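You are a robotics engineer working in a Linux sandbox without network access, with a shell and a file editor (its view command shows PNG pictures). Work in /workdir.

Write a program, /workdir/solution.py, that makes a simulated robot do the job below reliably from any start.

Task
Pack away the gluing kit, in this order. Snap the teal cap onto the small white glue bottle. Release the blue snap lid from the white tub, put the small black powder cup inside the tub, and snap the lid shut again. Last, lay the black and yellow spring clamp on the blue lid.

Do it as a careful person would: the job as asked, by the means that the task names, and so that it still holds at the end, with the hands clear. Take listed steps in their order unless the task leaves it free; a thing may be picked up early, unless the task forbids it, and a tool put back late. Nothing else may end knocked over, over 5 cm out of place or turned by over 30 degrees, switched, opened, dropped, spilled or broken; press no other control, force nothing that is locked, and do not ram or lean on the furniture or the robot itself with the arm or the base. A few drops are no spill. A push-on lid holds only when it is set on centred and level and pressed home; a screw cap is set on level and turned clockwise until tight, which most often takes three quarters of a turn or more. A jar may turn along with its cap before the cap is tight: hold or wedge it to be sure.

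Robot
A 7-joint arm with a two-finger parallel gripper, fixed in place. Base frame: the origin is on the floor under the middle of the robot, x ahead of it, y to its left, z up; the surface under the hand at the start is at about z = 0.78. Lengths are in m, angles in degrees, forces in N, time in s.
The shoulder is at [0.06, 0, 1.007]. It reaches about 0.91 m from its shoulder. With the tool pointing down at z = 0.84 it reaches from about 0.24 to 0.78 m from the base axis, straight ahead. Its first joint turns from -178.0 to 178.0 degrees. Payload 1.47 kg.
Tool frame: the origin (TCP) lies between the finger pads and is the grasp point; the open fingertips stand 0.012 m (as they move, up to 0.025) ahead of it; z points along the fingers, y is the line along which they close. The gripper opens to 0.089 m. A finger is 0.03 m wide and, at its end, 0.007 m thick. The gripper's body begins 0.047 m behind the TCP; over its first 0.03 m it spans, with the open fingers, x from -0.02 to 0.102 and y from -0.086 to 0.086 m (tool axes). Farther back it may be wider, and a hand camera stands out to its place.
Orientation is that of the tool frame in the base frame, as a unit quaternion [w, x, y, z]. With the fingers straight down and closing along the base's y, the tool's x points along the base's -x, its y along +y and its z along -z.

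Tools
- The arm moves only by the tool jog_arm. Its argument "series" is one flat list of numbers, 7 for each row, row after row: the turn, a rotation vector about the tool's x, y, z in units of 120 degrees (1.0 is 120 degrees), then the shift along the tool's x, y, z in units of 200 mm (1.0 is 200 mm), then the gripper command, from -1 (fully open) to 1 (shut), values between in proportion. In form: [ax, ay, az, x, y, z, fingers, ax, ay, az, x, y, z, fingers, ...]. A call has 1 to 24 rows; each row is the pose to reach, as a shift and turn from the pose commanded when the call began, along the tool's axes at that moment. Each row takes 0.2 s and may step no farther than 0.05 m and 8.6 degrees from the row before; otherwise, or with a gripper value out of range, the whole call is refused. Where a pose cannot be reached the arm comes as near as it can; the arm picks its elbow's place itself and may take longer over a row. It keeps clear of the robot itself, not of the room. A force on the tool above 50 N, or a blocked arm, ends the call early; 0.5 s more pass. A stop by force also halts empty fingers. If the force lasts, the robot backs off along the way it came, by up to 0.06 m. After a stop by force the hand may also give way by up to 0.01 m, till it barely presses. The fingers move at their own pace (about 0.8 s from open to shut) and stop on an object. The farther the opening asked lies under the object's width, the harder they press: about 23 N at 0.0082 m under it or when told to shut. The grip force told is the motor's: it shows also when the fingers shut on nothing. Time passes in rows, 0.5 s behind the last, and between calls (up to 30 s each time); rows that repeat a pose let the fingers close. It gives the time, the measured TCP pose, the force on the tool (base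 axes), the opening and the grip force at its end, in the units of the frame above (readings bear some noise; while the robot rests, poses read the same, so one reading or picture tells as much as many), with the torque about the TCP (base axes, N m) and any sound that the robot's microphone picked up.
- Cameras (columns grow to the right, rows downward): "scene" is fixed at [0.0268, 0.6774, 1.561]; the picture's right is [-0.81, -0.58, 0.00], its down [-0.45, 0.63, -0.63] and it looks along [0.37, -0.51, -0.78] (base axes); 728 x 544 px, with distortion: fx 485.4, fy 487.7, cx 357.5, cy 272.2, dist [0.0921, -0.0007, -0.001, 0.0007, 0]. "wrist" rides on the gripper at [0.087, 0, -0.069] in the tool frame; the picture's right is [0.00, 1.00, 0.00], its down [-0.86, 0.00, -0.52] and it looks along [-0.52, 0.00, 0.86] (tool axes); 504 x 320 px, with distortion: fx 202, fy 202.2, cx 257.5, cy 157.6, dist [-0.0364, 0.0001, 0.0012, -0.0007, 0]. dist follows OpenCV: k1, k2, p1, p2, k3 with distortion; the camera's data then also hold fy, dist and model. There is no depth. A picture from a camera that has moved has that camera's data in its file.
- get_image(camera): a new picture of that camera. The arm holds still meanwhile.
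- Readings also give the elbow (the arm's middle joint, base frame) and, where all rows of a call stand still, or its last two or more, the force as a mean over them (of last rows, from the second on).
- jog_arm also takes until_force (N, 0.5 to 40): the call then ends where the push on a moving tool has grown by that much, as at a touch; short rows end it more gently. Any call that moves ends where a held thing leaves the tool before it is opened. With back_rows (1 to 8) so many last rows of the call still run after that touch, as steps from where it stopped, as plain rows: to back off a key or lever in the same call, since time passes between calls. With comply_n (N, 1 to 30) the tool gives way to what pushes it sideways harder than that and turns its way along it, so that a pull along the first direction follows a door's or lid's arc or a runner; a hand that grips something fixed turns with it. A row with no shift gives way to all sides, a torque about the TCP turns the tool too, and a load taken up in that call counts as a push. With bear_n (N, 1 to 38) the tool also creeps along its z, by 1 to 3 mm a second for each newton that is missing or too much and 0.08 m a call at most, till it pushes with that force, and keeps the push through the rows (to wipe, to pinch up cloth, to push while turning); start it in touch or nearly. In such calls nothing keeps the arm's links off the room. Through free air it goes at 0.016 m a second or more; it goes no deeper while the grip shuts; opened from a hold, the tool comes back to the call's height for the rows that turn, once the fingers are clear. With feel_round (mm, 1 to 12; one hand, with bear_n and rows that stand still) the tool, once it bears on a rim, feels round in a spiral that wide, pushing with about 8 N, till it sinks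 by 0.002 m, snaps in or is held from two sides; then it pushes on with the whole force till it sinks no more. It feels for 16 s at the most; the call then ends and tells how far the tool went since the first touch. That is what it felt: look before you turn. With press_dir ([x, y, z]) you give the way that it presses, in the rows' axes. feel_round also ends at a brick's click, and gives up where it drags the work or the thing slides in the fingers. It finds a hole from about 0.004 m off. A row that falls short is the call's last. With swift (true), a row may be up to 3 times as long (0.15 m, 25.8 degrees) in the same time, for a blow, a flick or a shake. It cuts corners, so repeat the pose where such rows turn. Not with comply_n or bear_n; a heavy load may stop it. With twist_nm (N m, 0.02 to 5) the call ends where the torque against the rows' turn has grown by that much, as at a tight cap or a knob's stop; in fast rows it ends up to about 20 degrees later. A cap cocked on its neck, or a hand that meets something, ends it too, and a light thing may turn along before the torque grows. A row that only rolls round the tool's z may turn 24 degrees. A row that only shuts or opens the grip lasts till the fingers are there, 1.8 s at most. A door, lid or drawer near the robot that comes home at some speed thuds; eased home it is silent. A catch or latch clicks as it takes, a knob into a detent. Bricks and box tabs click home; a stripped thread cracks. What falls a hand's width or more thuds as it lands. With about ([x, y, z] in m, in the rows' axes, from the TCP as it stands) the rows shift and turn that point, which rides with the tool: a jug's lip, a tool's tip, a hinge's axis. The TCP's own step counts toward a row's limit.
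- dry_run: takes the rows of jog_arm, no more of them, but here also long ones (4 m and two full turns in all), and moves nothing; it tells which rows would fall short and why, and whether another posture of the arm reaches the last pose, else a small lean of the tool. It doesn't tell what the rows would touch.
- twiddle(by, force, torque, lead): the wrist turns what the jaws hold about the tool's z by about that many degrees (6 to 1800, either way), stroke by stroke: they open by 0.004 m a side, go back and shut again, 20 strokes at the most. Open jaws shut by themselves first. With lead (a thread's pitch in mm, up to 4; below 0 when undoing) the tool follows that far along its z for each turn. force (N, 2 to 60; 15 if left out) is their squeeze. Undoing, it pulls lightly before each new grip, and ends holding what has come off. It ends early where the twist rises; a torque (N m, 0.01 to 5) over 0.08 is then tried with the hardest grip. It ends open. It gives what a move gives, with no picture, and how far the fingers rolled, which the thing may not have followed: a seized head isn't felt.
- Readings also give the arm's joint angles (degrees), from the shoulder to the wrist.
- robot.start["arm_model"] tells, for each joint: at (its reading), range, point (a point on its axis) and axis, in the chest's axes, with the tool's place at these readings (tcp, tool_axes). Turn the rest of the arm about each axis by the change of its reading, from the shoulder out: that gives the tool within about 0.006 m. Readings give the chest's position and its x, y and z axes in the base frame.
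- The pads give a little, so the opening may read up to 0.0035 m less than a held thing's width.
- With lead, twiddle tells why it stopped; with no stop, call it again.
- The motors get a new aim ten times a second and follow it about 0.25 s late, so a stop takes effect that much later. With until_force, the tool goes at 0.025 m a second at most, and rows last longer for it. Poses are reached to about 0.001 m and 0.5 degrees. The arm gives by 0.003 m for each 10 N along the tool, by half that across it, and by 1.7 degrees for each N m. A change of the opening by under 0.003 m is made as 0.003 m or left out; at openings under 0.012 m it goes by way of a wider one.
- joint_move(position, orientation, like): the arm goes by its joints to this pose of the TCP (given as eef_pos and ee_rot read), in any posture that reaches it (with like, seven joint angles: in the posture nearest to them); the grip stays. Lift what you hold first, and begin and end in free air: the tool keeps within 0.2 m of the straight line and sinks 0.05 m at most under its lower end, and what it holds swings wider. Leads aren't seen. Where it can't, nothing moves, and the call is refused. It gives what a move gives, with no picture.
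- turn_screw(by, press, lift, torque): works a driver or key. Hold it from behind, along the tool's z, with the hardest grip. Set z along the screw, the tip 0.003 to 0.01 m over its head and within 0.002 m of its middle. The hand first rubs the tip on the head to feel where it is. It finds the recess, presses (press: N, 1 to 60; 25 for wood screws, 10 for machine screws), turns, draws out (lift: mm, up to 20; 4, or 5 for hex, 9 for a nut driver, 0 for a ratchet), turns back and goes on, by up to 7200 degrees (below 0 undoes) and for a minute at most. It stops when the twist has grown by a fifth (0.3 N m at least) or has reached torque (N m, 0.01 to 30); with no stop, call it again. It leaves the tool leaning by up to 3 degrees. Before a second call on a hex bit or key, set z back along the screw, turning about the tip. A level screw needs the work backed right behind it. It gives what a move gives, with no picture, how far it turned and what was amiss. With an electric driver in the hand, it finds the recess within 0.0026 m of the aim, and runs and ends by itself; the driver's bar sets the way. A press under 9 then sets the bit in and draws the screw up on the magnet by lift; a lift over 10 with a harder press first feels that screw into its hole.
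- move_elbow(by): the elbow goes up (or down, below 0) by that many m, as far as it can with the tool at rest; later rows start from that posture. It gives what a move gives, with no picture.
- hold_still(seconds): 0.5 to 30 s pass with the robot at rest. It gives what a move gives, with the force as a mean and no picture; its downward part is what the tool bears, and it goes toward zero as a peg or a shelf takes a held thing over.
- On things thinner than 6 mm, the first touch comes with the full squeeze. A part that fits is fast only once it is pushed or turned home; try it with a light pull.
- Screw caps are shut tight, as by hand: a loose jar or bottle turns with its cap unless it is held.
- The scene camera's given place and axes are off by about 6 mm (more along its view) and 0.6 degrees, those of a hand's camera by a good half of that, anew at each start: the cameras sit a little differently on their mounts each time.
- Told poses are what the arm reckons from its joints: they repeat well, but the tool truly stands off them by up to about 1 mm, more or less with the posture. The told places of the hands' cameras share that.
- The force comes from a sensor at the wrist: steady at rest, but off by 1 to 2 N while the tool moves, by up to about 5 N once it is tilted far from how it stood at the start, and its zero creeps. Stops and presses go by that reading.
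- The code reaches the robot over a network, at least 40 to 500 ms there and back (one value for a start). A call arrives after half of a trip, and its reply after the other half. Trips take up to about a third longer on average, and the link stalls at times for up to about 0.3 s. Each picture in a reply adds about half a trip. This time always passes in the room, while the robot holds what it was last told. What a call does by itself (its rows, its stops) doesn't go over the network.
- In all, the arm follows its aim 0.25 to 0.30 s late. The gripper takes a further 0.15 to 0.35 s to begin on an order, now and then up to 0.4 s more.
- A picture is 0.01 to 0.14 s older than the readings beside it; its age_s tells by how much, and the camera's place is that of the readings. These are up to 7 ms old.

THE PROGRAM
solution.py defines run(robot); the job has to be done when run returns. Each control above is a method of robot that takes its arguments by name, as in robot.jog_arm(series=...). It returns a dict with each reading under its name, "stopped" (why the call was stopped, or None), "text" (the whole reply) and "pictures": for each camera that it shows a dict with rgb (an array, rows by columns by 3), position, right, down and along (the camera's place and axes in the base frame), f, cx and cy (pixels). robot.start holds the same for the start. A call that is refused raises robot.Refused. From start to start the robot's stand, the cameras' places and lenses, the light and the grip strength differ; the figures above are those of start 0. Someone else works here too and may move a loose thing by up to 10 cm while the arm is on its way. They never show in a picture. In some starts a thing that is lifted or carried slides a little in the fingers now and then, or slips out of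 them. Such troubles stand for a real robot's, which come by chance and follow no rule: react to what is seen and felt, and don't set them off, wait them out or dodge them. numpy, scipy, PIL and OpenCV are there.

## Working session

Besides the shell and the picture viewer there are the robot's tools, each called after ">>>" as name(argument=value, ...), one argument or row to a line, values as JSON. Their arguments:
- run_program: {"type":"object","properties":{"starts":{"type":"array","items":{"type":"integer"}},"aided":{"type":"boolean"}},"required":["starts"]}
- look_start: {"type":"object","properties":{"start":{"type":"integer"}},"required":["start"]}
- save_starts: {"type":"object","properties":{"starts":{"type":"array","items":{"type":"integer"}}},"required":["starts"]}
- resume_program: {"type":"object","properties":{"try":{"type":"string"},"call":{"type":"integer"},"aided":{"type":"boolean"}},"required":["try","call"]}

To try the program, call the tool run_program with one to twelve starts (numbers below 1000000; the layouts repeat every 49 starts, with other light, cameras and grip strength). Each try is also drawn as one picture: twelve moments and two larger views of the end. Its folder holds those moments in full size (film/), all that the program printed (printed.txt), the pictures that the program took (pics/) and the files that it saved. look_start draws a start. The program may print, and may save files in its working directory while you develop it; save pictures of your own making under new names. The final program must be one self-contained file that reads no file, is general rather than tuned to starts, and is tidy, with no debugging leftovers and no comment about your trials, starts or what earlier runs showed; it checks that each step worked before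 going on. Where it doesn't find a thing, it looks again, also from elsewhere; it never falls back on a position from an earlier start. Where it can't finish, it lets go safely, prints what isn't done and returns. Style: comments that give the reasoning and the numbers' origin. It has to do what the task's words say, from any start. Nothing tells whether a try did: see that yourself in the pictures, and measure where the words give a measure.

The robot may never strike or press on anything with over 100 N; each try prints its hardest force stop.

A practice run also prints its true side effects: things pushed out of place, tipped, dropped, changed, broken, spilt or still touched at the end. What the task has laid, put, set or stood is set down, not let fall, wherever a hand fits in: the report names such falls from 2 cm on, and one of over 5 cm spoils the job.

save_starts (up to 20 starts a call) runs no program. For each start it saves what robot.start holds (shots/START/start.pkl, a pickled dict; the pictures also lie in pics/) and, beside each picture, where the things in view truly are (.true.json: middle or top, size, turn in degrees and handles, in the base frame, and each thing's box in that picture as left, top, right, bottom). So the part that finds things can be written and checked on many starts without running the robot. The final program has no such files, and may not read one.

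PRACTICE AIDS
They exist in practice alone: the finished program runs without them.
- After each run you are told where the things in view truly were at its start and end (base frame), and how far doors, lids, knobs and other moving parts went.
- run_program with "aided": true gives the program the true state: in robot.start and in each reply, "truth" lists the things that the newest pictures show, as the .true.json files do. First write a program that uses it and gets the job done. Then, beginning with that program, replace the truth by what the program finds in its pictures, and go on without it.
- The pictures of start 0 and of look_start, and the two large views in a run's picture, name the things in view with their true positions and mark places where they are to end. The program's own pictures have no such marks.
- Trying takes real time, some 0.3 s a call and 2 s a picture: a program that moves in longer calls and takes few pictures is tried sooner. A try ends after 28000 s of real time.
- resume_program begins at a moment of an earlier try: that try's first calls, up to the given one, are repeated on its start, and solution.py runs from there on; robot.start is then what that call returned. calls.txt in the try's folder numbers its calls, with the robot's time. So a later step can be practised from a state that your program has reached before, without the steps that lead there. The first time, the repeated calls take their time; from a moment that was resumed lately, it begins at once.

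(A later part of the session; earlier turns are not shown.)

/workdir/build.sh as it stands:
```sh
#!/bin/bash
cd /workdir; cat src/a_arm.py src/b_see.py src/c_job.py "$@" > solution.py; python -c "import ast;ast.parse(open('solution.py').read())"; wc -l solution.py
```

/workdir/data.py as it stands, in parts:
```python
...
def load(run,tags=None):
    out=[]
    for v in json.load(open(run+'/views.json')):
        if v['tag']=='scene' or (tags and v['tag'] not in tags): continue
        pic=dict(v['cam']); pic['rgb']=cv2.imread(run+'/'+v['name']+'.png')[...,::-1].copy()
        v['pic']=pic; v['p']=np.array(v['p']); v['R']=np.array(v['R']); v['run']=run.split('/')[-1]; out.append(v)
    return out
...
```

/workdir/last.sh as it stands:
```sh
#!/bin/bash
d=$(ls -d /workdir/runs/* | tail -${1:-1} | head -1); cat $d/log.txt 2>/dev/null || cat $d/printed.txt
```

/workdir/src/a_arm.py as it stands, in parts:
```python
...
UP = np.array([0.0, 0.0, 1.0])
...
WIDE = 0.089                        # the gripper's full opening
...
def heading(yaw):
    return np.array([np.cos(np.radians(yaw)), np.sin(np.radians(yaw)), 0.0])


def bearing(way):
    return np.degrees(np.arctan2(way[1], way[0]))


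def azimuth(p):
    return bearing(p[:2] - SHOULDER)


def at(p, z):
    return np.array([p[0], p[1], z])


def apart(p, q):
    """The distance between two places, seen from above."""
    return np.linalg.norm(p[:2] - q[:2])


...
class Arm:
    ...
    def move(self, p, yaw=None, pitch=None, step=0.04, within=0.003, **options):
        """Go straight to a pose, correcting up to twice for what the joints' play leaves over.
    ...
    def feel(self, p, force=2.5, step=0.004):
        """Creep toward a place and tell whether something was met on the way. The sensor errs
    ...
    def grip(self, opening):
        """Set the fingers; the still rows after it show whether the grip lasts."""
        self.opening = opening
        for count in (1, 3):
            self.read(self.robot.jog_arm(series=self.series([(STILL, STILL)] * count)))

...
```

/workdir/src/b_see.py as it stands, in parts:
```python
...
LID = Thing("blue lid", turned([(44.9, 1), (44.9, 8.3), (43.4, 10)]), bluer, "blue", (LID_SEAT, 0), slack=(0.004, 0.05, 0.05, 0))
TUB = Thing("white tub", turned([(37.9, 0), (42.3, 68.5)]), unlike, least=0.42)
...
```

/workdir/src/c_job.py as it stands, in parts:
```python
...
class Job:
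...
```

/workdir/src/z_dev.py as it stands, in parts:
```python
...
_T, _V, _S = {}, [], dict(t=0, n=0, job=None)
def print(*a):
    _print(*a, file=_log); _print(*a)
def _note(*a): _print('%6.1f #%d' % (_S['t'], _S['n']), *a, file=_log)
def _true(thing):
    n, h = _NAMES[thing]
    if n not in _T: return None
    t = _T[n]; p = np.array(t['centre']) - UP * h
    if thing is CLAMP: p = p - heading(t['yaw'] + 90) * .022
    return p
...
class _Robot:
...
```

```bash
cd /workdir && grep -n "" runs/034_start13/log.txt | sed -n '25,140p' | sed 's/leave .*tub \[/leave tub [/' | cut -c1-200
```

```text
25: 145.8 #83 approach teal cap err [-0.2  0.5  0.3] tilt 0 | p [0.6454 0.1356 0.1344] yaw 190(177) pitch 0.1 w 0.0000 f 23
26: 150.1 #85 touch the top of the teal cap off -0.7 mm
27: 159.1 #90 SOUND ['heard: snap'] None
28: 163.3 #92 leave tub [0.403, 0.262, 0.815] t0 cup [0.509, 0.368, 0.796] t0 amp [0.25, 0.531, 0.792] t2 lid [0.403, 0.262, 0.848] t0 cap [0.647, 0.135, 0.86] t0
29: 168.0 #96   search blue lid v26 score 0.86 [0.403 0.262 0.843 0.005 0.013 0.   ] err [-0.1  0.3  0.3] tilt 0 0.6s
30: 185.4 #102 approach blue lid err [-0.2  0.3  0.1] tilt 0 | p [0.4068 0.249  0.0439] yaw 288(252) pitch -77.8 w 0.0888 f 0
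31: 189.0 #104 grip 0 -> w 0.0784 f 26.7
32: 197.1 #109 SOUND ['heard: pop'] None
33: 204.3 #112 grip 0.089 -> w 0.0888 f 0.1
34: 208.6 #114 leave tub [0.403, 0.265, 0.815] t0 cup [0.509, 0.368, 0.796] t0 amp [0.25, 0.531, 0.792] t2 lid [0.403, 0.264, 0.849] t0 cap [0.647, 0.135, 0.86] t0
35: 214.2 #118   search blue lid v29 score 0.87 [ 0.403  0.265  0.844 -0.002  0.019  0.   ] err [-0.3  0.6  0.3] tilt 0 0.6s
36: 229.0 #127 approach blue lid err [-0.3  0.5  0.4] tilt 0 | p [0.4311 0.2708 0.0764] yaw 193(157) pitch -0.2 w 0.0888 f 0
37: 231.8 #129 grip 0.083 -> w 0.0836 f 1.7
38:Setback: the fingers got no hold of the blue lid
39: 234.6 #131 grip 0.089 -> w 0.0884 f 0.0
40: 237.8 #133 leave tub [0.4, 0.264, 0.815] t0 cup [0.509, 0.368, 0.796] t0 amp [0.25, 0.531, 0.792] t2 lid [0.4, 0.264, 0.849] t0 cap [0.647, 0.135, 0.86] t0
41: 241.7 #137   search blue lid v32 score 0.86 [0.399 0.264 0.845 0.    0.019 0.   ] err [-0.8 -0.   0.5] tilt 0 0.5s
42: 255.7 #145 approach blue lid err [-0.7 -0.1  0.5] tilt 0 | p [0.4283 0.265  0.0762] yaw 182(146) pitch -0.3 w 0.0884 f 0
43: 258.8 #147 grip 0.083 -> w 0.0864 f 17.7
44: 260.4 #149 check_grip blue lid seat [-29.1   0.5  11.9] pitch -0.3 err [ 0.4 -0.5 -0.2] tilt 0
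45: 260.4 #150 parking_place [array([0.55659236, 0.26174947, 0.79237967]), np.float64(173.4906287238408), np.float64(-0.3417837875449563)]
46: 271.8 #154 touch the table under the lid off 1.5 mm
47: 274.8 #156 grip 0.089 -> w 0.0888 f 0.1
48: 278.6 #158 leave tub [0.398, 0.264, 0.815] t0 cup [0.509, 0.368, 0.796] t0 amp [0.25, 0.531, 0.792] t2 lid [0.527, 0.265, 0.785] t0 cap [0.647, 0.135, 0.86] t0
49: 283.2 #162   search powder cup v36 score 0.77 [0.508 0.369 0.78  0.    0.    0.   ] err [-0.9  0.9  0.3] tilt 0 0.2s
50: 294.6 #168 approach powder cup err [-0.7  0.9  0.3] tilt 0 | p [0.5078 0.3687 0.0443] yaw 216(177) pitch -0.1 w 0.0216 f 0
51: 297.4 #170 grip 0.036 -> w 0.0352 f 0.1
52: 299.6 #172 check_grip powder cup seat [ 0.3 -0.2 43.9] pitch -0.1 err [-0.2  0.3  0.5] tilt 1
53: 302.7 #174 check_grip powder cup seat [ 0.5 -0.3 43.3] pitch 0.5 err [0.3 0.6 0.1] tilt 1
54: 305.1 #176 check_grip powder cup seat [ 0.3 -0.4 43.2] pitch 0.4 err [0.  1.1 1.2] tilt 1
55: 305.1 #176   search white tub v40 score 0.79 [0.398 0.264 0.78  0.    0.    0.   ] err [-0.  -0.1  0.3] tilt 0 0.2s
56: 305.1 #176   wall powder cup [0.66, 0.53]
57: 308.9 #180 check_grip powder cup seat [-0.7 -0.6 43.5] pitch 1.9 err [-0.5  0.1  0.5] tilt 1
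58: 314.8 #182 approach white tub err [ 0.  -0.2  0.3] tilt 0 | p [0.3993 0.2656 0.0598] yaw 237(199) pitch 2.0 w 0.0352 f 0
59: 318.4 #184 touch the powder cup on the white tub off -0.5 mm
60: 321.2 #186 grip 0.022 -> w 0.0220 f 0.1
61: 323.4 #187 leave tub [0.398, 0.264, 0.815] t0 cup [0.4, 0.264, 0.806] t3 amp [0.25, 0.531, 0.792] t2 lid [0.527, 0.265, 0.785] t0 cap [0.647, 0.135, 0.86] t0
62: 326.9 #191   search white tub v43 score 0.78 [0.398 0.264 0.78  0.    0.    0.   ] err [-0.2 -0.1  0.3] tilt 0 0.2s
63: 326.9 #191   wall None [0.12, 0.22]
64: 326.9 #191 cup_in_tub True
65: 331.2 #195   search blue lid v45 score 0.87 [0.526 0.265 0.781 0.01  0.014 0.   ] err [-0.7  0.   0.7] tilt 0 0.5s
66: 345.9 #202 approach blue lid err [-0.6 -0.2 -0.1] tilt 0 | p [0.5527 0.2776 0.0163] yaw 207(177) pitch 0.0 w 0.0888 f 0
67: 348.9 #204 grip 0.083 -> w 0.0860 f 18.4
68: 350.4 #205 SOUND ['stopped in row 4: the held thing left the tool; the commanded pose is now the measured one'] stopped in row 4: the held thing left the tool; the commanded pose is now the measur
69:Setback: the held thing slipped out of the fingers
70: 352.4 #206 leave tub [0.398, 0.264, 0.815] t0 cup [0.4, 0.264, 0.806] t3 amp [0.25, 0.531, 0.792] t2 lid [0.526, 0.264, 0.785] t0 cap [0.647, 0.135, 0.86] t0
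71: 355.7 #210   search blue lid v48 score 0.88 [0.526 0.265 0.78  0.017 0.016 0.   ] err [-0.1  0.8  0.3] tilt 0 0.5s
72: 372.9 #219 approach blue lid err [-0.1  0.8  0.2] tilt 0 | p [0.5488 0.2823 0.0162] yaw 218(188) pitch -0.3 w 0.0888 f 0
73: 375.9 #221 grip 0.083 -> w 0.0868 f 18.2
74: 377.3 #222 SOUND ['stopped in row 4: the held thing left the tool; the commanded pose is now the measured one'] stopped in row 4: the held thing left the tool; the commanded pose is now the measur
75:Setback: the held thing slipped out of the fingers
76: 379.5 #223 leave tub [0.398, 0.264, 0.815] t0 cup [0.4, 0.264, 0.806] t2 amp [0.25, 0.531, 0.792] t2 lid [0.504, 0.248, 0.785] t0 cap [0.647, 0.135, 0.86] t0
77: 383.1 #227   search blue lid v51 score 0.87 [0.504 0.248 0.781 0.029 0.002 0.   ] err [0.4 0.3 0.7] tilt 0 0.6s
78: 387.4 #231   search blue lid v53 score 0.87 [0.504 0.248 0.78  0.012 0.031 0.   ] err [ 0.1  0.2 -0.4] tilt 0 0.5s
79: 404.6 #240 approach blue lid err [ 0.1  0.2 -0. ] tilt 0 | p [0.5232 0.2694 0.0163] yaw 229(198) pitch -0.3 w 0.0884 f 0
80: 407.2 #242 grip 0.083 -> w 0.0868 f 18.1
81: 409.6 #244 check_grip blue lid seat [-28.7  -0.1  16.8] pitch -0.2 err [0.2 0.1 0.5] tilt 0
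82: 413.6 #247 check_grip blue lid seat [-28.2   0.2  16.3] pitch 0.1 err [0.5 0.9 0.6] tilt 0
83: 415.9 #249 check_grip blue lid seat [-28.    0.5  16.2] pitch 0.3 err [0.3 0.4 1.1] tilt 0
84: 415.9 #249   search white tub v57 score 0.81 [0.398 0.264 0.78  0.    0.    0.   ] err [-0.1 -0.2  0.3] tilt 0 0.2s
85: 415.9 #249   wall blue lid [0.18, 0.11]
86: 419.3 #251 SOUND ['stopped in row 10: the held thing left the tool; the commanded pose is now the measured one'] stopped in row 10: the held thing left the tool; the commanded pose is now the meas
87: 419.3 #251   ! approach Slip('the held thing slipped out of the fingers') p [0.4142 0.2521 0.1247] yaw 156(121) pitch 0.4 w 0.0832 f 1
88:Setback: the held thing slipped out of the fingers
89: 420.7 #252 leave tub [0.398, 0.264, 0.815] t0 cup [0.4, 0.264, 0.806] t2 amp [0.25, 0.531, 0.792] t2 lid [0.348, 0.268, 0.824] t68 cap [0.647, 0.135, 0.86] t0
90: 425.4 #256   search blue lid v59 score 0.54 [ 0.387  0.255  0.78  -0.012 -0.008  0.   ] err [ 39.2 -13.  -38.7] tilt 68 0.6s
91: 443.6 #265   search blue lid v62 score 0.59 [ 0.399  0.255  0.78  -0.     0.001  0.   ] err [ 51.  -13.2 -38.6] tilt 68 0.6s
92: 460.4 #274   search blue lid v65 score 0.59 [ 0.392  0.263  0.782 -0.001 -0.001  0.   ] err [ 44.1  -5.4 -37.4] tilt 68 0.6s
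93: 471.8 #279   ! approach Setback("the blue lid doesn't stay put") p [0.3624 0.2938 0.0555] yaw 314(270) pitch 0.2 w 0.0888 f 0
94:Setback: the blue lid doesn't stay put
95: 479.4 #284   search blue lid v68 score 0.51 [ 0.385  0.255  0.78  -0.008 -0.005  0.   ] err [ 37.  -13.5 -38.6] tilt 68 0.6s
96: 499.6 #293   search blue lid v71 score 0.60 [0.389 0.267 0.781 0.001 0.003 0.   ] err [ 41.2  -1.1 -37.8] tilt 68 0.6s
97: 517.2 #302   search blue lid v74 score 0.57 [ 0.388  0.261  0.781 -0.004  0.001  0.   ] err [ 40.1  -6.5 -38.5] tilt 68 0.6s
98: 531.6 #309   ! approach Setback('the hand met something on its way') p [0.429  0.2736 0.0238] yaw 193(157) pitch 0.2 w 0.0888 f 0
99:Setback: the hand met something on its way
100: 534.0 #310 leave tub [0.397, 0.265, 0.815] t0 cup [0.399, 0.266, 0.805] t0 amp [0.25, 0.531, 0.792] t2 lid [0.347, 0.268, 0.824] t69 cap [0.647, 0.135, 0.86] t0
101: 538.0 #314   search blue lid v77 score 0.58 [ 0.387  0.267  0.78  -0.005 -0.005  0.   ] err [ 39.6  -1.3 -39.5] tilt 69 0.6s
102: 556.0 #323   search blue lid v80 score 0.49 [ 0.397  0.257  0.781 -0.005  0.001  0.   ] err [ 49.6 -10.7 -37.8] tilt 69 0.6s
103: 575.4 #332   search blue lid v83 score 0.56 [ 0.392  0.269  0.781 -0.003  0.006  0.   ] err [ 44.6  -4.3 -37.7] tilt 67 0.6s
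104: 584.5 #336   ! approach Setback("the blue lid doesn't stay put") p [0.3909 0.3116 0.0561] yaw 271(228) pitch 0.1 w 0.0888 f 0
105:Setback: the blue lid doesn't stay put
106: 591.1 #341   search blue lid v86 score 0.53 [ 0.385  0.255  0.781 -0.015 -0.003  0.   ] err [ 39.  -15.8 -38.1] tilt 67 0.6s
107: 606.7 #351   search blue lid v89 score 0.43 [ 0.393  0.264  0.84   0.033 -0.004  0.   ] err [46.2 -6.6 20.9] tilt 67 0.7s
108: 612.8 #356   search blue lid v91 score 0.62 [ 0.394  0.263  0.834  0.071 -0.054  0.   ] err [47.5 -7.8 15.4] tilt 67 0.8s
109: 622.1 #361   search blue lid v93 score 0.54 [ 0.384  0.254  0.781 -0.01  -0.001  0.   ] err [ 36.7 -16.9 -37.8] tilt 67 0.7s
110: 636.5 #370   search blue lid v96 score 0.61 [ 0.387  0.256  0.78  -0.012 -0.006  0.   ] err [ 40.2 -14.9 -38.7] tilt 67 0.6s
111: 650.5 #377   ! approach Setback('the hand met something on its way') p [0.43   0.2666 0.0252] yaw 193(157) pitch 0.2 w 0.0888 f 0
112:Setback: the hand met something on its way
113: 653.0 #378 leave tub [0.397, 0.261, 0.815] t0 cup [0.399, 0.261, 0.805] t0 amp [0.25, 0.531, 0.792] t2 lid [0.347, 0.271, 0.824] t67 cap [0.647, 0.135, 0.86] t0
114: 656.6 #382   search blue lid v99 score 0.58 [ 0.385  0.253  0.78  -0.021 -0.007  0.   ] err [ 38.5 -17.6 -38.5] tilt 67 0.7s
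115: 676.2 #392   search blue lid v102 score 0.61 [ 0.387  0.255  0.78  -0.007 -0.003  0.   ] err [ 39.5 -16.5 -38.6] tilt 67 0.6s
116: 695.6 #402   search blue lid v105 score 0.58 [ 0.386  0.255  0.781 -0.008 -0.008  0.   ] err [ 38.9 -16.4 -38.5] tilt 67 0.7s
117: 707.2 #407   ! approach Setback("the blue lid doesn't stay put") p [0.4052 0.2163 0.0557] yaw 116(84) pitch 0.1 w 0.0888 f 0
118:Setback: the blue lid doesn't stay put
119:Not done: snap the lid shut; lay the clamp on the lid
120: 709.7 #408 END cpu 39 pictures 107
```

```bash
cd /workdir && sed -n '/cup_in_tub/,$p' runs/034_start11/log.txt | sed 's/leave .*tub \[/leave tub [/' | cut -c1-200 | head -60; grep -h "wall" runs/034_*/log.txt
```

```text
 302.8 #174 cup_in_tub True
 307.2 #178   search blue lid v42 score 0.83 [0.376 0.262 0.78  0.005 0.006 0.   ] err [-0.5  0.2  0.3] tilt 0 0.5s
 323.6 #185 approach blue lid err [-0.5  0.3 -0.3] tilt 0 | p [0.3685 0.29   0.0159] yaw 283(240) pitch -0.1 w 0.0887 f 0
 326.8 #187 grip 0.083 -> w 0.0867 f 20.0
 329.2 #189 check_grip blue lid seat [-29.1   0.   17.1] pitch -0.7 err [-0.1 -0.1  0.3] tilt 0
 334.2 #192 check_grip blue lid seat [-28.8   0.2  16.7] pitch -0.4 err [-0.   0.2  0.1] tilt 0
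 336.5 #194 check_grip blue lid seat [-28.8   0.1  16.6] pitch -0.2 err [0.8 0.3 0. ] tilt 0
 336.5 #194   search white tub v46 score 0.84 [0.438 0.157 0.78  0.    0.    0.   ] err [-0.8 -0.3  0.3] tilt 0 0.2s
 336.5 #194   wall blue lid [0.07, 0.22]
 341.6 #198 check_grip blue lid seat [-30.2   0.2  16.4] pitch -0.1 err [1.5 0.1 0.7] tilt 0
 346.0 #201 approach white tub err [-0.8 -0.3  0.3] tilt 0 | p [0.4663 0.167  0.0875] yaw 199(177) pitch 0.1 w 0.0855 f 18
 348.9 #203   ! touch Setback('the blue lid on the white tub is not at the height it should be') p [0.4667 0.1672 0.0852] yaw 199(177) pitch 0.1 w 0.0855 f 18
Setback: the blue lid on the white tub is not at the height it should be
 364.4 #210 grip 0.089 -> w 0.0887 f 0.0
 368.2 #212 leave tub [0.439, 0.157, 0.815] t0 cup [0.44, 0.156, 0.806] t2 amp [0.285, 0.425, 0.792] t2 lid [0.376, 0.259, 0.785] t0 cap [0.678, 0.028, 0.86] t0
 373.2 #216   search blue lid v49 score 0.85 [0.376 0.259 0.78  0.009 0.003 0.   ] err [0.5 0.2 0.5] tilt 0 0.6s
 388.8 #223 approach blue lid err [ 0.4  0.3 -0.4] tilt 0 | p [0.3758 0.2876 0.0162] yaw 271(229) pitch -0.4 w 0.0887 f 0
 392.0 #225 grip 0.083 -> w 0.0867 f 19.8
 394.4 #227 check_grip blue lid seat [-28.6  -0.4  17. ] pitch -0.7 err [-0.6 -0.   0.4] tilt 0
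 399.2 #230 check_grip blue lid seat [-28.1  -0.1  16.7] pitch -0.3 err [ 0.3 -0.2  0.1] tilt 1
 401.5 #232 check_grip blue lid seat [-28.    0.   16.5] pitch -0.2 err [0.5 0.2 0.7] tilt 0
 401.5 #232   search white tub v53 score 0.85 [0.438 0.157 0.78  0.    0.    0.   ] err [-0.6  0.1  0.3] tilt 0 0.2s
 401.5 #232   wall blue lid [0.08, 0.23]
 407.9 #237 check_grip blue lid seat [-28.    0.2  16.3] pitch -0.2 err [0.4 0.6 0.1] tilt 0
 412.4 #240 approach white tub err [-0.4  0.   0.3] tilt 0 | p [0.4621 0.1712 0.0875] yaw 211(188) pitch -0.5 w 0.0867 f 20
 415.2 #242   ! touch Setback('the blue lid on the white tub is not at the height it should be') p [0.4627 0.1708 0.084 ] yaw 211(188) pitch -0.5 w 0.0865 f 19
Setback: the blue lid on the white tub is not at the height it should be
 430.2 #249 grip 0.089 -> w 0.0887 f 0.0
 434.1 #251 leave tub [0.439, 0.157, 0.815] t0 cup [0.44, 0.156, 0.806] t2 amp [0.285, 0.425, 0.792] t2 lid [0.377, 0.259, 0.785] t0 cap [0.678, 0.028, 0.86] t0
 438.5 #255   search blue lid v56 score 0.84 [0.377 0.259 0.78  0.006 0.008 0.   ] err [-0.5 -0.3  0.2] tilt 0 0.6s
 454.3 #262 approach blue lid err [-0.5 -0.2 -0.2] tilt 0 | p [0.3816 0.2875 0.0162] yaw 260(219) pitch -0.1 w 0.0887 f 0
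 457.6 #264 grip 0.083 -> w 0.0865 f 19.8
 460.1 #266 check_grip blue lid seat [-29.   -0.2  17.1] pitch -0.2 err [ 0.4 -0.   0.3] tilt 0
 464.4 #269 check_grip blue lid seat [-28.8  -0.1  16.8] pitch 0.1 err [0.5 0.5 0.3] tilt 0
 466.8 #271 check_grip blue lid seat [-28.8  -0.2  16.6] pitch 0.3 err [1.  0.1 0.7] tilt 1
 466.8 #271   search white tub v60 score 0.84 [0.438 0.157 0.78  0.    0.    0.   ] err [-0.6  0.1  0.3] tilt 0 0.2s
 466.8 #271   wall blue lid [0.08, 0.2]
 471.9 #275 check_grip blue lid seat [-28.8  -0.1  16.6] pitch 0.3 err [ 0.3 -0.1  0.2] tilt 0
 476.4 #278 approach white tub err [-0.6  0.1  0.3] tilt 0 | p [0.4605 0.1762 0.0882] yaw 222(198) pitch 0.2 w 0.0865 f 20
 479.9 #280 touch the blue lid on the white tub off 0.4 mm
 482.8 #282 grip 0.089 -> w 0.0887 f 0.1
 485.9 #284 leave tub [0.439, 0.157, 0.815] t0 cup [0.44, 0.156, 0.805] t1 amp [0.285, 0.425, 0.792] t2 lid [0.439, 0.157, 0.849] t0 cap [0.678, 0.028, 0.86] t0
 490.0 #288   search blue lid v63 score 0.88 [ 0.438  0.157  0.845 -0.     0.011  0.   ] err [-0.6 -0.1  0.7] tilt 0 0.6s
 500.3 #295 approach blue lid err [-0.6 -0.1  0.7] tilt 0 | p [0.438  0.1563 0.1136] yaw 222(199) pitch -0.2 w 0.0000 f 15
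 504.7 #297 touch the top of the blue lid off -0.2 mm
 512.0 #301 SOUND ['heard: snap'] None
 516.5 #303 leave tub [0.439, 0.157, 0.815] t0 cup [0.44, 0.156, 0.805] t0 amp [0.285, 0.425, 0.792] t2 lid [0.439, 0.157, 0.848] t0 cap [0.678, 0.028, 0.86] t0
 521.2 #307   search spring clamp v66 score 0.51 [ 0.269  0.409  0.78   0.     0.    -0.789] err [-0.4 -0.1  0.3] tilt 2 0.1s
 535.0 #313 approach spring clamp err [-0.5  0.   0.3] tilt 2 | p [0.2836 0.3951 0.0263] yaw 315(254) pitch -0.1 w 0.0752 f 0
 538.6 #315 grip 0 -> w 0.0585 f 20.3
 541.1 #317 check_grip spring clamp seat [20.8 -0.5 28. ] pitch 1.0 err [-1.   0.3 -0.7] tilt 2
 545.6 #319 check_grip spring clamp seat [20.6  0.6 31.1] pitch 3.5 err [ 1.2 -0.2 -4.7] tilt 2
 548.8 #321 check_grip spring clamp seat [20.4 -0.1 31.5] pitch 3.7 err [ 1.1  0.3 -4.6] tilt 1
 548.8 #321   search blue lid v70 score 0.84 [0.438 0.156 0.844 0.009 0.004 0.   ] err [-0.6 -0.9  0.5] tilt 0 0.6s
 552.1 #324 check_grip spring clamp seat [20.4  0.1 32.2] pitch 3.9 err [-0.  -0.7 -5.3] tilt 5
 555.2 #326 approach blue lid err [-0.4 -1.   0.5] tilt 0 | p [0.4211 0.1502 0.1179] yaw 199(177) pitch 3.8 w 0.0585 f 21
 559.9 #328 touch the spring clamp on the blue lid off -6.0 mm
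 562.7 #330 grip 0.075 -> w 0.0752 f 0.1
 564.6 #331 leave tub [0.439, 0.157, 0.815] t0 cup [0.44, 0.156, 0.805] t0 amp [0.446, 0.136, 0.865] t3 lid [0.439, 0.157, 0.848] t0 cap [0.678, 0.028, 0.86] t0
 568.1 #335   search spring clamp v73 score 0.49 [ 0.44   0.156  0.853  0.     0.    -2.808] err [ 1.3 -0.8  0.3] tilt 3 0.1s
 278.0 #157   wall powder cup [0.65, 0.87]
 302.8 #174   wall None [0.21, 0.1]
 336.5 #194   wall blue lid [0.07, 0.22]
 401.5 #232   wall blue lid [0.08, 0.23]
 466.8 #271   wall blue lid [0.08, 0.2]
 305.1 #176   wall powder cup [0.66, 0.53]
 326.9 #191   wall None [0.12, 0.22]
 415.9 #249   wall blue lid [0.18, 0.11]
 237.2 #154   wall powder cup [0.72, 0.9]
 255.8 #169   wall None [0.23, 0.11]
 284.2 #189   wall blue lid [0.08, 0.23]
 264.9 #162   wall powder cup [0.65, 0.75]
 285.7 #177   wall None [0.09, 0.18]
 351.5 #220   wall blue lid [0.06, 0.18]
```

View /workdir/runs/034_start13/film.png

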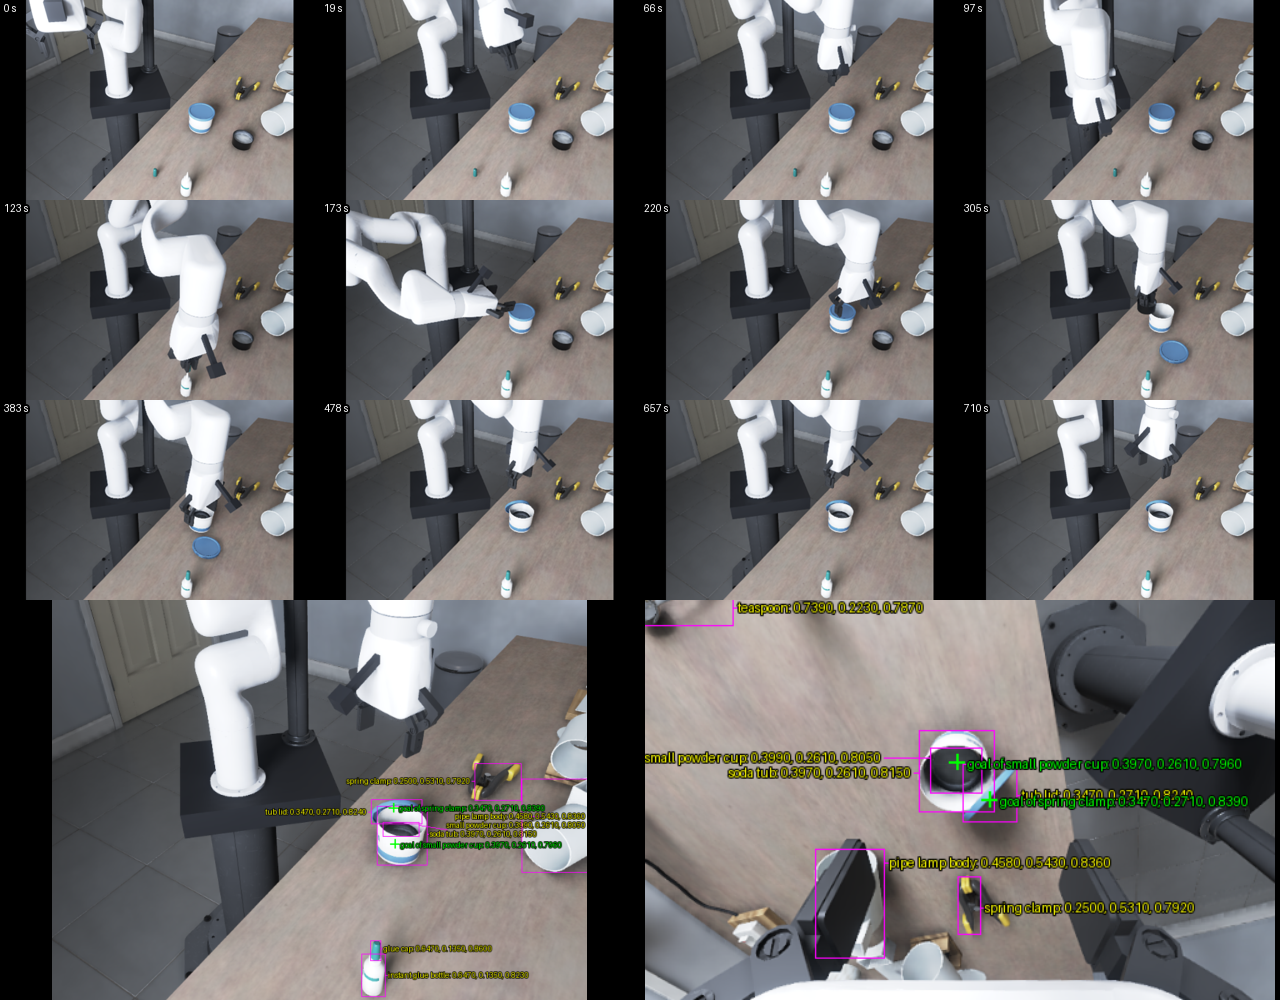

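```bash
cd /workdir && grep -n "cup_in_tub\|approach blue\|search blue" runs/034_start16/log.txt | cut -c1-170; grep -B3 -A6 "SOUND.*left" runs/034_start6/log.txt | sed 's/leave .*tub \[/leave tub [/' | cut -c1-190; python - <<'EOF'
import json
for t in json.load(open('/workdir/shots/1/pics/'+[f for f in __import__('os').listdir('/workdir/shots/1/pics') if f.endswith('scene.true.json')][0])):
    if 'lid' in t['name'] or 'tub' in t['name']: print(t)
EOF
```

```text
1:   0.0 #1   search blue lid v0 score 0.80 [0.427 0.151 0.839 0.026 0.019 0.   ] err [-11.3  -4.8  -4.1] tilt 0 2.3s
2:  18.8 #16   search blue lid v7 score 0.78 [0.437 0.157 0.838 0.049 0.018 0.   ] err [-0.5  0.6 -5. ] tilt 0 3.5s
3:  33.9 #21   search blue lid v9 score 0.86 [0.436 0.155 0.839 0.004 0.002 0.   ] err [-1.6 -1.3 -4.1] tilt 0 0.6s
4:  39.2 #26 approach blue lid err [-1.8 -1.3 -4.2] tilt 0 | p [0.4363 0.1556 0.1291] yaw 199(177) pitch 0.2 w 0.0000 f 22
29: 140.1 #92   search blue lid v26 score 0.87 [0.439 0.156 0.844 0.023 0.012 0.   ] err [ 0.4 -0.   0.6] tilt 0 0.6s
30: 156.8 #99 approach blue lid err [ 0.3 -0.1  0.2] tilt 0 | p [0.4405 0.1423 0.0443] yaw 272(252) pitch -77.7 w 0.0887 f 0
35: 181.3 #114   search blue lid v29 score 0.87 [0.44  0.157 0.844 0.023 0.019 0.   ] err [-0.   0.   0.5] tilt 0 0.6s
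36: 193.0 #122 approach blue lid err [ 0.  -0.1  0.5] tilt 0 | p [0.4676 0.1658 0.076 ] yaw 199(177) pitch 0.2 w 0.0884 f 0
58: 255.8 #169 cup_in_tub True
59: 259.2 #173   search blue lid v42 score 0.83 [0.377 0.263 0.781 0.019 0.001 0.   ] err [-0.2 -0.2  1. ] tilt 0 0.6s
60: 273.3 #180 approach blue lid err [-0.3 -0.2 -0. ] tilt 0 | p [0.3703 0.2911 0.0168] yaw 283(239) pitch 0.1 w 0.0884 f 0
72: 301.9 #205   search blue lid v49 score 0.87 [0.439 0.156 0.845 0.02  0.007 0.   ] err [0.1 0.4 0.9] tilt 0 0.6s
73: 308.9 #211 approach blue lid err [0.2 0.3 0.9] tilt 0 | p [0.439  0.1559 0.1132] yaw 200(177) pitch 0.1 w 0.0000 f 20
83: 352.6 #238   search blue lid v56 score 0.83 [0.439 0.156 0.843 0.007 0.005 0.   ] err [0.6 0.2 0.2] tilt 0 0.6s
85: 357.5 #243 approach blue lid err [0.6 0.1 0.2] tilt 0 | p [0.422  0.1509 0.1162] yaw 199(177) pitch 4.7 w 0.0583 f 27
 305.4 #189 approach blue lid err [-0.1 -0.4  0.1] tilt 0 | p [0.3697 0.291  0.0163] yaw 283(240) pitch -0.1 w 0.0888 f 0
 308.3 #191 grip 0.083 -> w 0.0871 f 17.7
 310.6 #193 check_grip blue lid seat [-29.    0.1  17.1] pitch 0.3 err [-0.3 -0.7 -0.3] tilt 0
 315.7 #195 SOUND ['heard: thud', 'stopped in row 12: the held thing left the tool; the commanded pose is now the measured one'] stopped in row 12: the held thing left the tool; the commande
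 315.7 #195   ! approach Slip('the held thing slipped out of the fingers') p [0.3864 0.1787 0.125 ] yaw 203(174) pitch -0.2 w 0.0789 f 0
Setback: the held thing slipped out of the fingers
 317.0 #196 leave tub [0.439, 0.157, 0.815] t0 cup [0.44, 0.156, 0.806] t3 amp [0.285, 0.425, 0.792] t2 lid [0.319, 0.152, 0.785] t0 cap [0.68, 0.028, 0.86] t0
 320.1 #200   search blue lid v46 score 0.86 [ 0.319  0.151  0.781  0.048 -0.016  0.   ] err [ 0.3 -0.9  0.7] tilt 0 0.6s
 324.0 #204   search blue lid v48 score 0.87 [ 0.319  0.151  0.78   0.023 -0.012  0.   ] err [ 0.3 -0.6  0.5] tilt 0 0.6s
 339.6 #211 approach blue lid err [ 0.1 -0.5 -0.5] tilt 0 | p [0.3017 0.175  0.0161] yaw 307(271) pitch 0.3 w 0.0884 f 0Traceback (most recent call last):
  File "<stdin>", line 3, in <module>
TypeError: string indices must be integers, not 'str'
```

```bash
cd /workdir && cat > /tmp/exp.py <<'EOF'
def run(robot):
    r = _Robot(robot); job = Job(r); a = job.arm; Z = .78
    r.get_image(camera='wrist'); a.grip(WIDE)
    L = lambda: at(_true(LID), Z)
    base = 250
    for k in range(9):
        for back, z in ((.029, .016), (.020, .0145)):
            yaw = base + k * 2.8 + (180 if False else 0); h = heading(yaw)
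            a.move(at(a.p, Z + .06)); a.move(L() - h * .043 + UP * .06, yaw, 0); a.move(L() - h * .043 + UP * z, step=.015, within=.001)
            l0 = L(); a.move(l0 - h * back + UP * z, step=.003, within=.001)
            d0 = (L() - a.p) @ h; rel = (yaw - _T['tub lid']['yaw']) % 22.5
            a.grip(.083); w1, f1, d1 = a.width, a.squeeze, (L() - a.p) @ h
            a.grip(0); w2, f2, d2 = a.width, a.squeeze, (L() - a.p) @ h
            _note('rel %.1f back %.3f pushed %.1f d0 %.1f | w %.4f f %.0f d %.1f | full w %.4f f %.0f d %.1f' % (rel, back, (L() - l0) @ h * 1e3, d0 * 1e3, w1, f1, d1 * 1e3, w2, f2, d2 * 1e3), L()[:2])
            a.grip(WIDE); l1 = L(); a.move(a.p - h * .014, step=.004); 
            if apart(L(), l1) > .0015: _note('   dragged', apart(L(), l1))
        base = 250 if k % 2 else 250 - 135
EOF
./build.sh src/z_dev.py /tmp/exp.py
```

```text
1091 solution.py
```

>>> resume_program(
  try="034_start16",
  call=173,
  aided=true,
)

```text
start 16: the program ran to its end; ended at 574 s after 210 calls; force stops 0; side effects: none; picture: runs/035_start16/film.png
truly, at the start (base frame, m): instant glue bottle middle [0.679, 0.029, 0.823], turned -45.0 degrees; soda tub middle [0.438, 0.156, 0.815], turned -45.0 degrees; small powder cup middle [0.544, 0.262, 0.796], turned -45.0 degrees; spring clamp middle [0.285, 0.425, 0.792], turned -45.0 degrees; tub lid middle [0.438, 0.156, 0.848], turned -45.0 degrees; glue cap middle [0.608, -0.042, 0.794], turned -45.0 degrees
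truly, at the end (base frame, m): instant glue bottle middle [0.681, 0.029, 0.823], turned -45.0 degrees; soda tub middle [0.452, 0.129, 0.815], turned -43.0 degrees; small powder cup middle [0.454, 0.125, 0.805], turned -42.0 degrees; spring clamp middle [0.285, 0.425, 0.792], turned -45.0 degrees; tub lid middle [0.354, 0.216, 0.785], turned 28.0 degrees; pipe lamp body middle [0.494, 0.437, 0.836], turned -69.0 degrees; pipe cradle middle [0.276, 0.601, 0.798], turned -45.0 degrees; marked pipe middle [0.276, 0.601, 0.848], turned -45.0 degrees; bracket box middle [0.399, 0.654, 0.8], turned -37.0 degrees; glue cap middle [0.681, 0.029, 0.86], turned -45.0 degrees
```

```bash
cd /workdir && ./last.sh | grep -v " grip " | cut -c1-220
```

```text
 274.2 #11 rel 11.0 back 0.029 pushed 30.9 d0 29.1 | w 0.0824 f 0 d 34.6 | full w 0.0000 f 22 d 61.5 [0.369 0.233]
 291.6 #23 rel 21.5 back 0.020 pushed 3.2 d0 23.7 | w 0.0887 f 15 d 23.9 | full w 0.0887 f 27 d 23.9 [0.367 0.23 ]
 314.5 #38 rel 0.8 back 0.029 pushed -1.8 d0 28.4 | w 0.0864 f 18 d 29.5 | full w 0.0864 f 28 d 29.3 [0.369 0.229]
 331.8 #51 rel 0.8 back 0.020 pushed 3.6 d0 23.2 | w 0.0887 f 14 d 23.5 | full w 0.0887 f 27 d 23.6 [0.367 0.232]
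 351.4 #63 rel 3.6 back 0.029 pushed 0.0 d0 29.5 | w 0.0868 f 18 d 29.5 | full w 0.0868 f 27 d 29.5 [0.367 0.232]
 367.1 #74 rel 3.6 back 0.020 pushed 3.9 d0 24.2 | w 0.0887 f 15 d 24.1 | full w 0.0887 f 27 d 24.1 [0.367 0.228]
 385.4 #85 rel 5.4 back 0.029 pushed 0.8 d0 28.6 | w 0.0864 f 18 d 29.6 | full w 0.0864 f 27 d 29.6 [0.366 0.229]
 400.8 #96 rel 5.4 back 0.020 pushed 5.8 d0 25.3 | w 0.0887 f 16 d 25.4 | full w 0.0887 f 27 d 25.3 [0.364 0.234]
 418.9 #107 rel 8.2 back 0.029 pushed 0.0 d0 29.2 | w 0.0864 f 18 d 29.3 | full w 0.0864 f 27 d 29.3 [0.364 0.234]
 434.4 #118 rel 9.2 back 0.020 pushed 12.2 d0 26.2 | w 0.0835 f 2 d 32.5 | full w 0.0835 f 25 d 32.4 [0.362 0.222]
 452.0 #129 rel 14.0 back 0.029 pushed 0.0 d0 28.8 | w 0.0864 f 18 d 29.0 | full w 0.0864 f 27 d 28.9 [0.362 0.222]
 468.4 #141 rel 12.0 back 0.020 pushed 7.0 d0 26.3 | w 0.0880 f 16 d 27.0 | full w 0.0880 f 27 d 27.0 [0.357 0.227]
 486.6 #152 rel 14.8 back 0.029 pushed 1.0 d0 29.7 | w 0.0848 f 18 d 31.7 | full w 0.0848 f 28 d 30.7 [0.357 0.226]
 502.0 #163 rel 13.8 back 0.020 pushed 7.0 d0 26.8 | w 0.0884 f 16 d 27.0 | full w 0.0884 f 27 d 27.1 [0.357 0.218]
 520.3 #174 rel 16.6 back 0.029 pushed 0.0 d0 28.9 | w 0.0864 f 18 d 29.1 | full w 0.0864 f 27 d 29.0 [0.357 0.218]
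 535.5 #185 rel 16.6 back 0.020 pushed 5.0 d0 25.0 | w 0.0887 f 14 d 25.1 | full w 0.0887 f 27 d 25.0 [0.354 0.222]
 553.9 #196 rel 19.4 back 0.029 pushed 0.0 d0 29.0 | w 0.0871 f 18 d 29.0 | full w 0.0871 f 27 d 29.0 [0.353 0.221]
 569.9 #207 rel 19.4 back 0.020 pushed 5.0 d0 24.6 | w 0.0887 f 16 d 24.7 | full w 0.0887 f 27 d 24.7 [0.354 0.216]
```

```bash
cd /workdir && cat > t16.py <<'EOF'
import json,glob,numpy as np
for r in sorted(glob.glob('runs/028_*')+glob.glob('runs/029_*')+glob.glob('runs/03[24]_*')):
    V=json.load(open(r+'/views.json')); out=[]
    for i,v in enumerate(V):
        if 'tub lid' not in v['T'] or v['tag']=='scene': continue
        t=v['T']['tub lid']; d=np.array(t['centre'])-v['p']
        near = v['tag']=='lidnear' or ('held' in v and not v['held'] and abs(np.hypot(*d[:2])-.043)<.004 and -.06<d[2]<-.04 and abs(v['pitch'])<5)
        if near:
            rel=(v['yaw']-t['yaw']+11.25)%22.5-11.25
            fol=''
            for w in V[i+1:i+5]:
                dd=np.array(w['R']).T@(np.array(w['T']['tub lid']['centre'])-w['p'])
                fol+=' %d'%round(-dd[0]*1e3) if abs(dd[2])<.02 and abs(dd[0])<.045 else ' -'
            out.append('%s rel %5.1f ->%s'%('tub  ' if t['centre'][2]>.82 else 'table',rel,fol))
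    print(r[5:],' | '.join(out))
EOF
python t16.py
```

```text
028_start2 tub   rel   0.3 -> 28 - - - | table rel   1.3 -> 29 29 29 -
028_start6 tub   rel   9.5 -> 30 - - - | table rel   9.5 -> 28 28 28 -
028_start7 tub   rel  -0.1 -> 28 - - - | table rel  -8.1 -> 29 30 29 -
028_start8 tub   rel   2.9 -> 30 - - - | table rel   2.9 -> 29 29 29 -
029_start10 tub   rel  -2.0 -> 29 - - - | table rel  -2.0 -> 30 30 30 -
029_start11 tub   rel -11.0 -> 29 - - - | table rel  10.5 -> - - - -
029_start13 tub   rel  -1.3 -> 28 - - - | table rel  -1.3 -> - - - -
029_start15 tub   rel  -1.1 -> 30 - - - | table rel  -2.1 -> - - - -
029_start16 tub   rel  10.1 -> - - - - | tub   rel -10.4 -> - - - 30 | tub   rel -10.4 -> - - 30 - | tub   rel  11.1 -> - 30 - - | tub   rel -10.4 -> 30 - - - | table rel  -9.4 -> 29 29 30 -
029_start17 tub   rel   9.5 -> - 28 - - | tub   rel -11.0 -> 28 - - - | table rel  10.5 -> - 29 29 30 | table rel -11.0 -> 29 29 30 -
029_start18 tub   rel   1.6 -> 29 - - - | table rel   2.6 -> 28 28 28 -
029_start9 tub   rel  10.1 -> 30 - - - | table rel  11.1 -> 31 31 31 -
032_start1 tub   rel  -3.0 -> 29 - - - | table rel  -4.2 -> 30 30 30 30
034_start11 tub   rel  -2.2 -> 29 - - - | table rel  -1.7 -> 29 29 30 32 | table rel  10.6 -> 29 28 29 29 | table rel  -0.2 -> 29 29 30 29
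034_start13 tub   rel -10.9 -> - - - 29 | tub   rel   0.2 -> 29 - - - | table rel  10.2 -> - - - - | table rel  -0.3 -> - - - - | table rel  -7.3 -> 29 29 28 -
034_start16 tub   rel  -0.9 -> 30 - - - | table rel  -1.4 -> 30 30 29 29
034_start6 tub   rel  -4.2 -> 29 - - - | table rel  -3.3 -> 28 - - - | table rel   7.5 -> 29 29 29 29
```

```bash
cd /workdir && grep -n "cup_in_tub" runs/034_start{6,11,13}/log.txt | cut -c1-100; cat > /tmp/exp.py <<'EOF'
def run(robot):
    r = _Robot(robot); job = Job(r); a = job.arm; Z = .78
    a.move(at(a.p, Z + .2)); r.get_image(camera='wrist'); a.grip(WIDE)
    L = lambda: at(_true(LID), Z)
    tub = at(_true(TUB), Z); spot = tub + [.13, -.04, 0]
    def seat():
        d = a.axes.T @ (_true(LID) - a.p) * 1e3
        return '(%d %d %d t%d w%.1f)' % (*np.round(d), _T['tub lid']['tilt'], a.width * 1e3)
    for k in range(8):
        back = BACKS[k % len(BACKS)]
        a.move(at(a.p, Z + .16)); a.move(L() + UP * .2 + heading(a.yaw) * .03); r.get_image(camera='wrist')
        if _T['tub lid']['tilt'] > 10 or _true(LID)[2] < .7: _note('lid lost', _T['tub lid']); break
        y0 = bearing(tub - L()) + 180 + 180 * 0
        y0 = bearing(L() - tub) + 180 if apart(L(), tub) < .14 else azimuth(L()) + 180
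        if not 45 < (y0 - azimuth(L())) % 360 < 315: y0 = azimuth(L()) + 240
        yaw = y0 - ((y0 - _T['tub lid']['yaw'] + 11.25) % 22.5 - 11.25); h = heading(yaw); z = .0148
        a.move(L() - h * .043 + UP * .13, yaw, 0); a.move(L() - h * .043 + UP * .04, step=.03); a.move(L() - h * .043 + UP * z, step=.015, within=.001)
        a.move(L() - h * back + UP * z, step=.004, within=.001); a.grip(.083); out = [seat()]
        try:
            a.move(at(a.p, Z + .125), step=.015); out.append(seat())
            for p in (spot, spot + [0, -.08, 0], spot + [0.04, .04, 0], spot):
                a.move(p + UP * .125 - h * back, step=.025); out.append(seat())
            a.move(at(a.p, Z + .03), step=.02); out.append(seat()); a.feel(at(a.p, Z + .01)); a.grip(WIDE); a.move(a.p - h * .014)
        except Slip:
            out.append('SLIP at %.3f' % (a.p[2] - Z)); a.opening = WIDE
        _note('back', back, *out)
BACKS = (.0232, .029)
EOF
./build.sh src/z_dev.py /tmp/exp.py
```

```text
runs/034_start6/log.txt:58: 285.7 #177 cup_in_tub True
runs/034_start11/log.txt:58: 302.8 #174 cup_in_tub True
runs/034_start13/log.txt:64: 326.9 #191 cup_in_tub True
1101 solution.py
```

>>> resume_program(
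  try="034_start6",
  call=177,
  aided=true,
)

```text
start 6: the program ran to its end; ended at 549 s after 169 calls; force stops 0; side effects: none; picture: runs/036_start6/film.png
truly, at the start (base frame, m): instant glue bottle middle [0.679, 0.029, 0.823], turned -45.0 degrees; soda tub middle [0.438, 0.156, 0.815], turned -45.0 degrees; small powder cup middle [0.544, 0.262, 0.796], turned -45.0 degrees; spring clamp middle [0.285, 0.425, 0.792], turned -45.0 degrees; tub lid middle [0.438, 0.156, 0.848], turned -45.0 degrees; pipe lamp body middle [0.494, 0.437, 0.836], turned -69.0 degrees; marked pipe middle [0.276, 0.601, 0.848], turned -45.0 degrees; pipe cradle middle [0.276, 0.601, 0.798], turned -45.0 degrees; bracket box middle [0.399, 0.654, 0.8], turned -37.0 degrees
truly, at the end (base frame, m): instant glue bottle middle [0.68, 0.028, 0.823], turned -45.0 degrees; soda tub middle [0.439, 0.157, 0.815], turned -45.0 degrees; small powder cup middle [0.44, 0.156, 0.805], turned -52.0 degrees; spring clamp middle [0.285, 0.425, 0.792], turned -45.0 degrees; tub lid middle [0.568, 0.117, 0.785], turned 14.0 degrees; glue cap middle [0.68, 0.028, 0.86], turned -38.0 degrees; teaspoon middle [0.774, 0.117, 0.787], turned 37.0 degrees; eraser middle [0.884, 0.234, 0.786], turned 25.0 degrees; pipe lamp body middle [0.494, 0.437, 0.836], turned -69.0 degrees; paper sheet middle [0.958, -0.031, 0.78], its own corners [[0.778, -0.004, 0.78], [0.992, -0.21, 0.78], [1.138, -0.059, 0.78], [0.924, 0.147, 0.78]], 100% lying open
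truly, parts that move: test lamp switch turns from -12 (shut) to 12 (open) degrees: -12 at the start, -12 to -12 on the way, -12 at the end
```

>>> resume_program(
  try="034_start13",
  call=191,
  aided=true,
)

```text
start 13: the program ran to its end; ended at 570 s after 150 calls; force stops 0; side effects: none; picture: runs/037_start13/film.png
truly, at the start (base frame, m): instant glue bottle middle [0.643, 0.135, 0.823], turned -45.0 degrees; soda tub middle [0.403, 0.262, 0.815], turned -45.0 degrees; small powder cup middle [0.509, 0.368, 0.796], turned -45.0 degrees; spring clamp middle [0.25, 0.531, 0.792], turned -45.0 degrees; tub lid middle [0.403, 0.262, 0.848], turned -45.0 degrees; glue cap middle [0.573, 0.064, 0.794], turned -45.0 degrees
truly, at the end (base frame, m): instant glue bottle middle [0.647, 0.135, 0.823], turned -45.0 degrees; soda tub middle [0.398, 0.264, 0.815], turned -40.0 degrees; small powder cup middle [0.4, 0.264, 0.805], turned -24.0 degrees; spring clamp middle [0.25, 0.531, 0.792], turned -45.0 degrees; tub lid middle [0.527, 0.224, 0.785], turned -87.0 degrees; glue cap middle [0.647, 0.135, 0.86], turned -40.0 degrees; pipe lamp body middle [0.458, 0.543, 0.836], turned -69.0 degrees
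```

>>> resume_program(
  try="034_start11",
  call=174,
  aided=true,
)

```text
start 11: the program ran to its end; ended at 587 s after 168 calls; force stops 0; side effects: none; picture: runs/038_start11/film.png
truly, at the start (base frame, m): instant glue bottle middle [0.679, 0.029, 0.823], turned -45.0 degrees; soda tub middle [0.438, 0.156, 0.815], turned -45.0 degrees; small powder cup middle [0.544, 0.262, 0.796], turned -45.0 degrees; spring clamp middle [0.285, 0.425, 0.792], turned -45.0 degrees; tub lid middle [0.438, 0.156, 0.848], turned -45.0 degrees; pipe lamp body middle [0.494, 0.437, 0.836], turned -69.0 degrees; marked pipe middle [0.276, 0.601, 0.848], turned -45.0 degrees; pipe cradle middle [0.276, 0.601, 0.798], turned -45.0 degrees; bracket box middle [0.399, 0.654, 0.8], turned -37.0 degrees
truly, at the end (base frame, m): instant glue bottle middle [0.678, 0.028, 0.823], turned -45.0 degrees; soda tub middle [0.439, 0.157, 0.815], turned -46.0 degrees; small powder cup middle [0.44, 0.156, 0.805], turned -52.0 degrees; spring clamp middle [0.285, 0.425, 0.792], turned -45.0 degrees; tub lid middle [0.569, 0.117, 0.785], turned 14.0 degrees; glue cap middle [0.678, 0.028, 0.86], turned -37.0 degrees; teaspoon middle [0.774, 0.117, 0.787], turned 37.0 degrees; eraser middle [0.884, 0.234, 0.786], turned 25.0 degrees; pipe lamp body middle [0.494, 0.437, 0.836], turned -69.0 degrees; paper sheet middle [0.958, -0.031, 0.78], its own corners [[0.778, -0.004, 0.78], [0.992, -0.21, 0.78], [1.138, -0.059, 0.78], [0.924, 0.147, 0.78]], 100% lying open
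truly, parts that move: test lamp switch turns from -12 (shut) to 12 (open) degrees: -12 at the start, -12 to -12 on the way, -12 at the end
```

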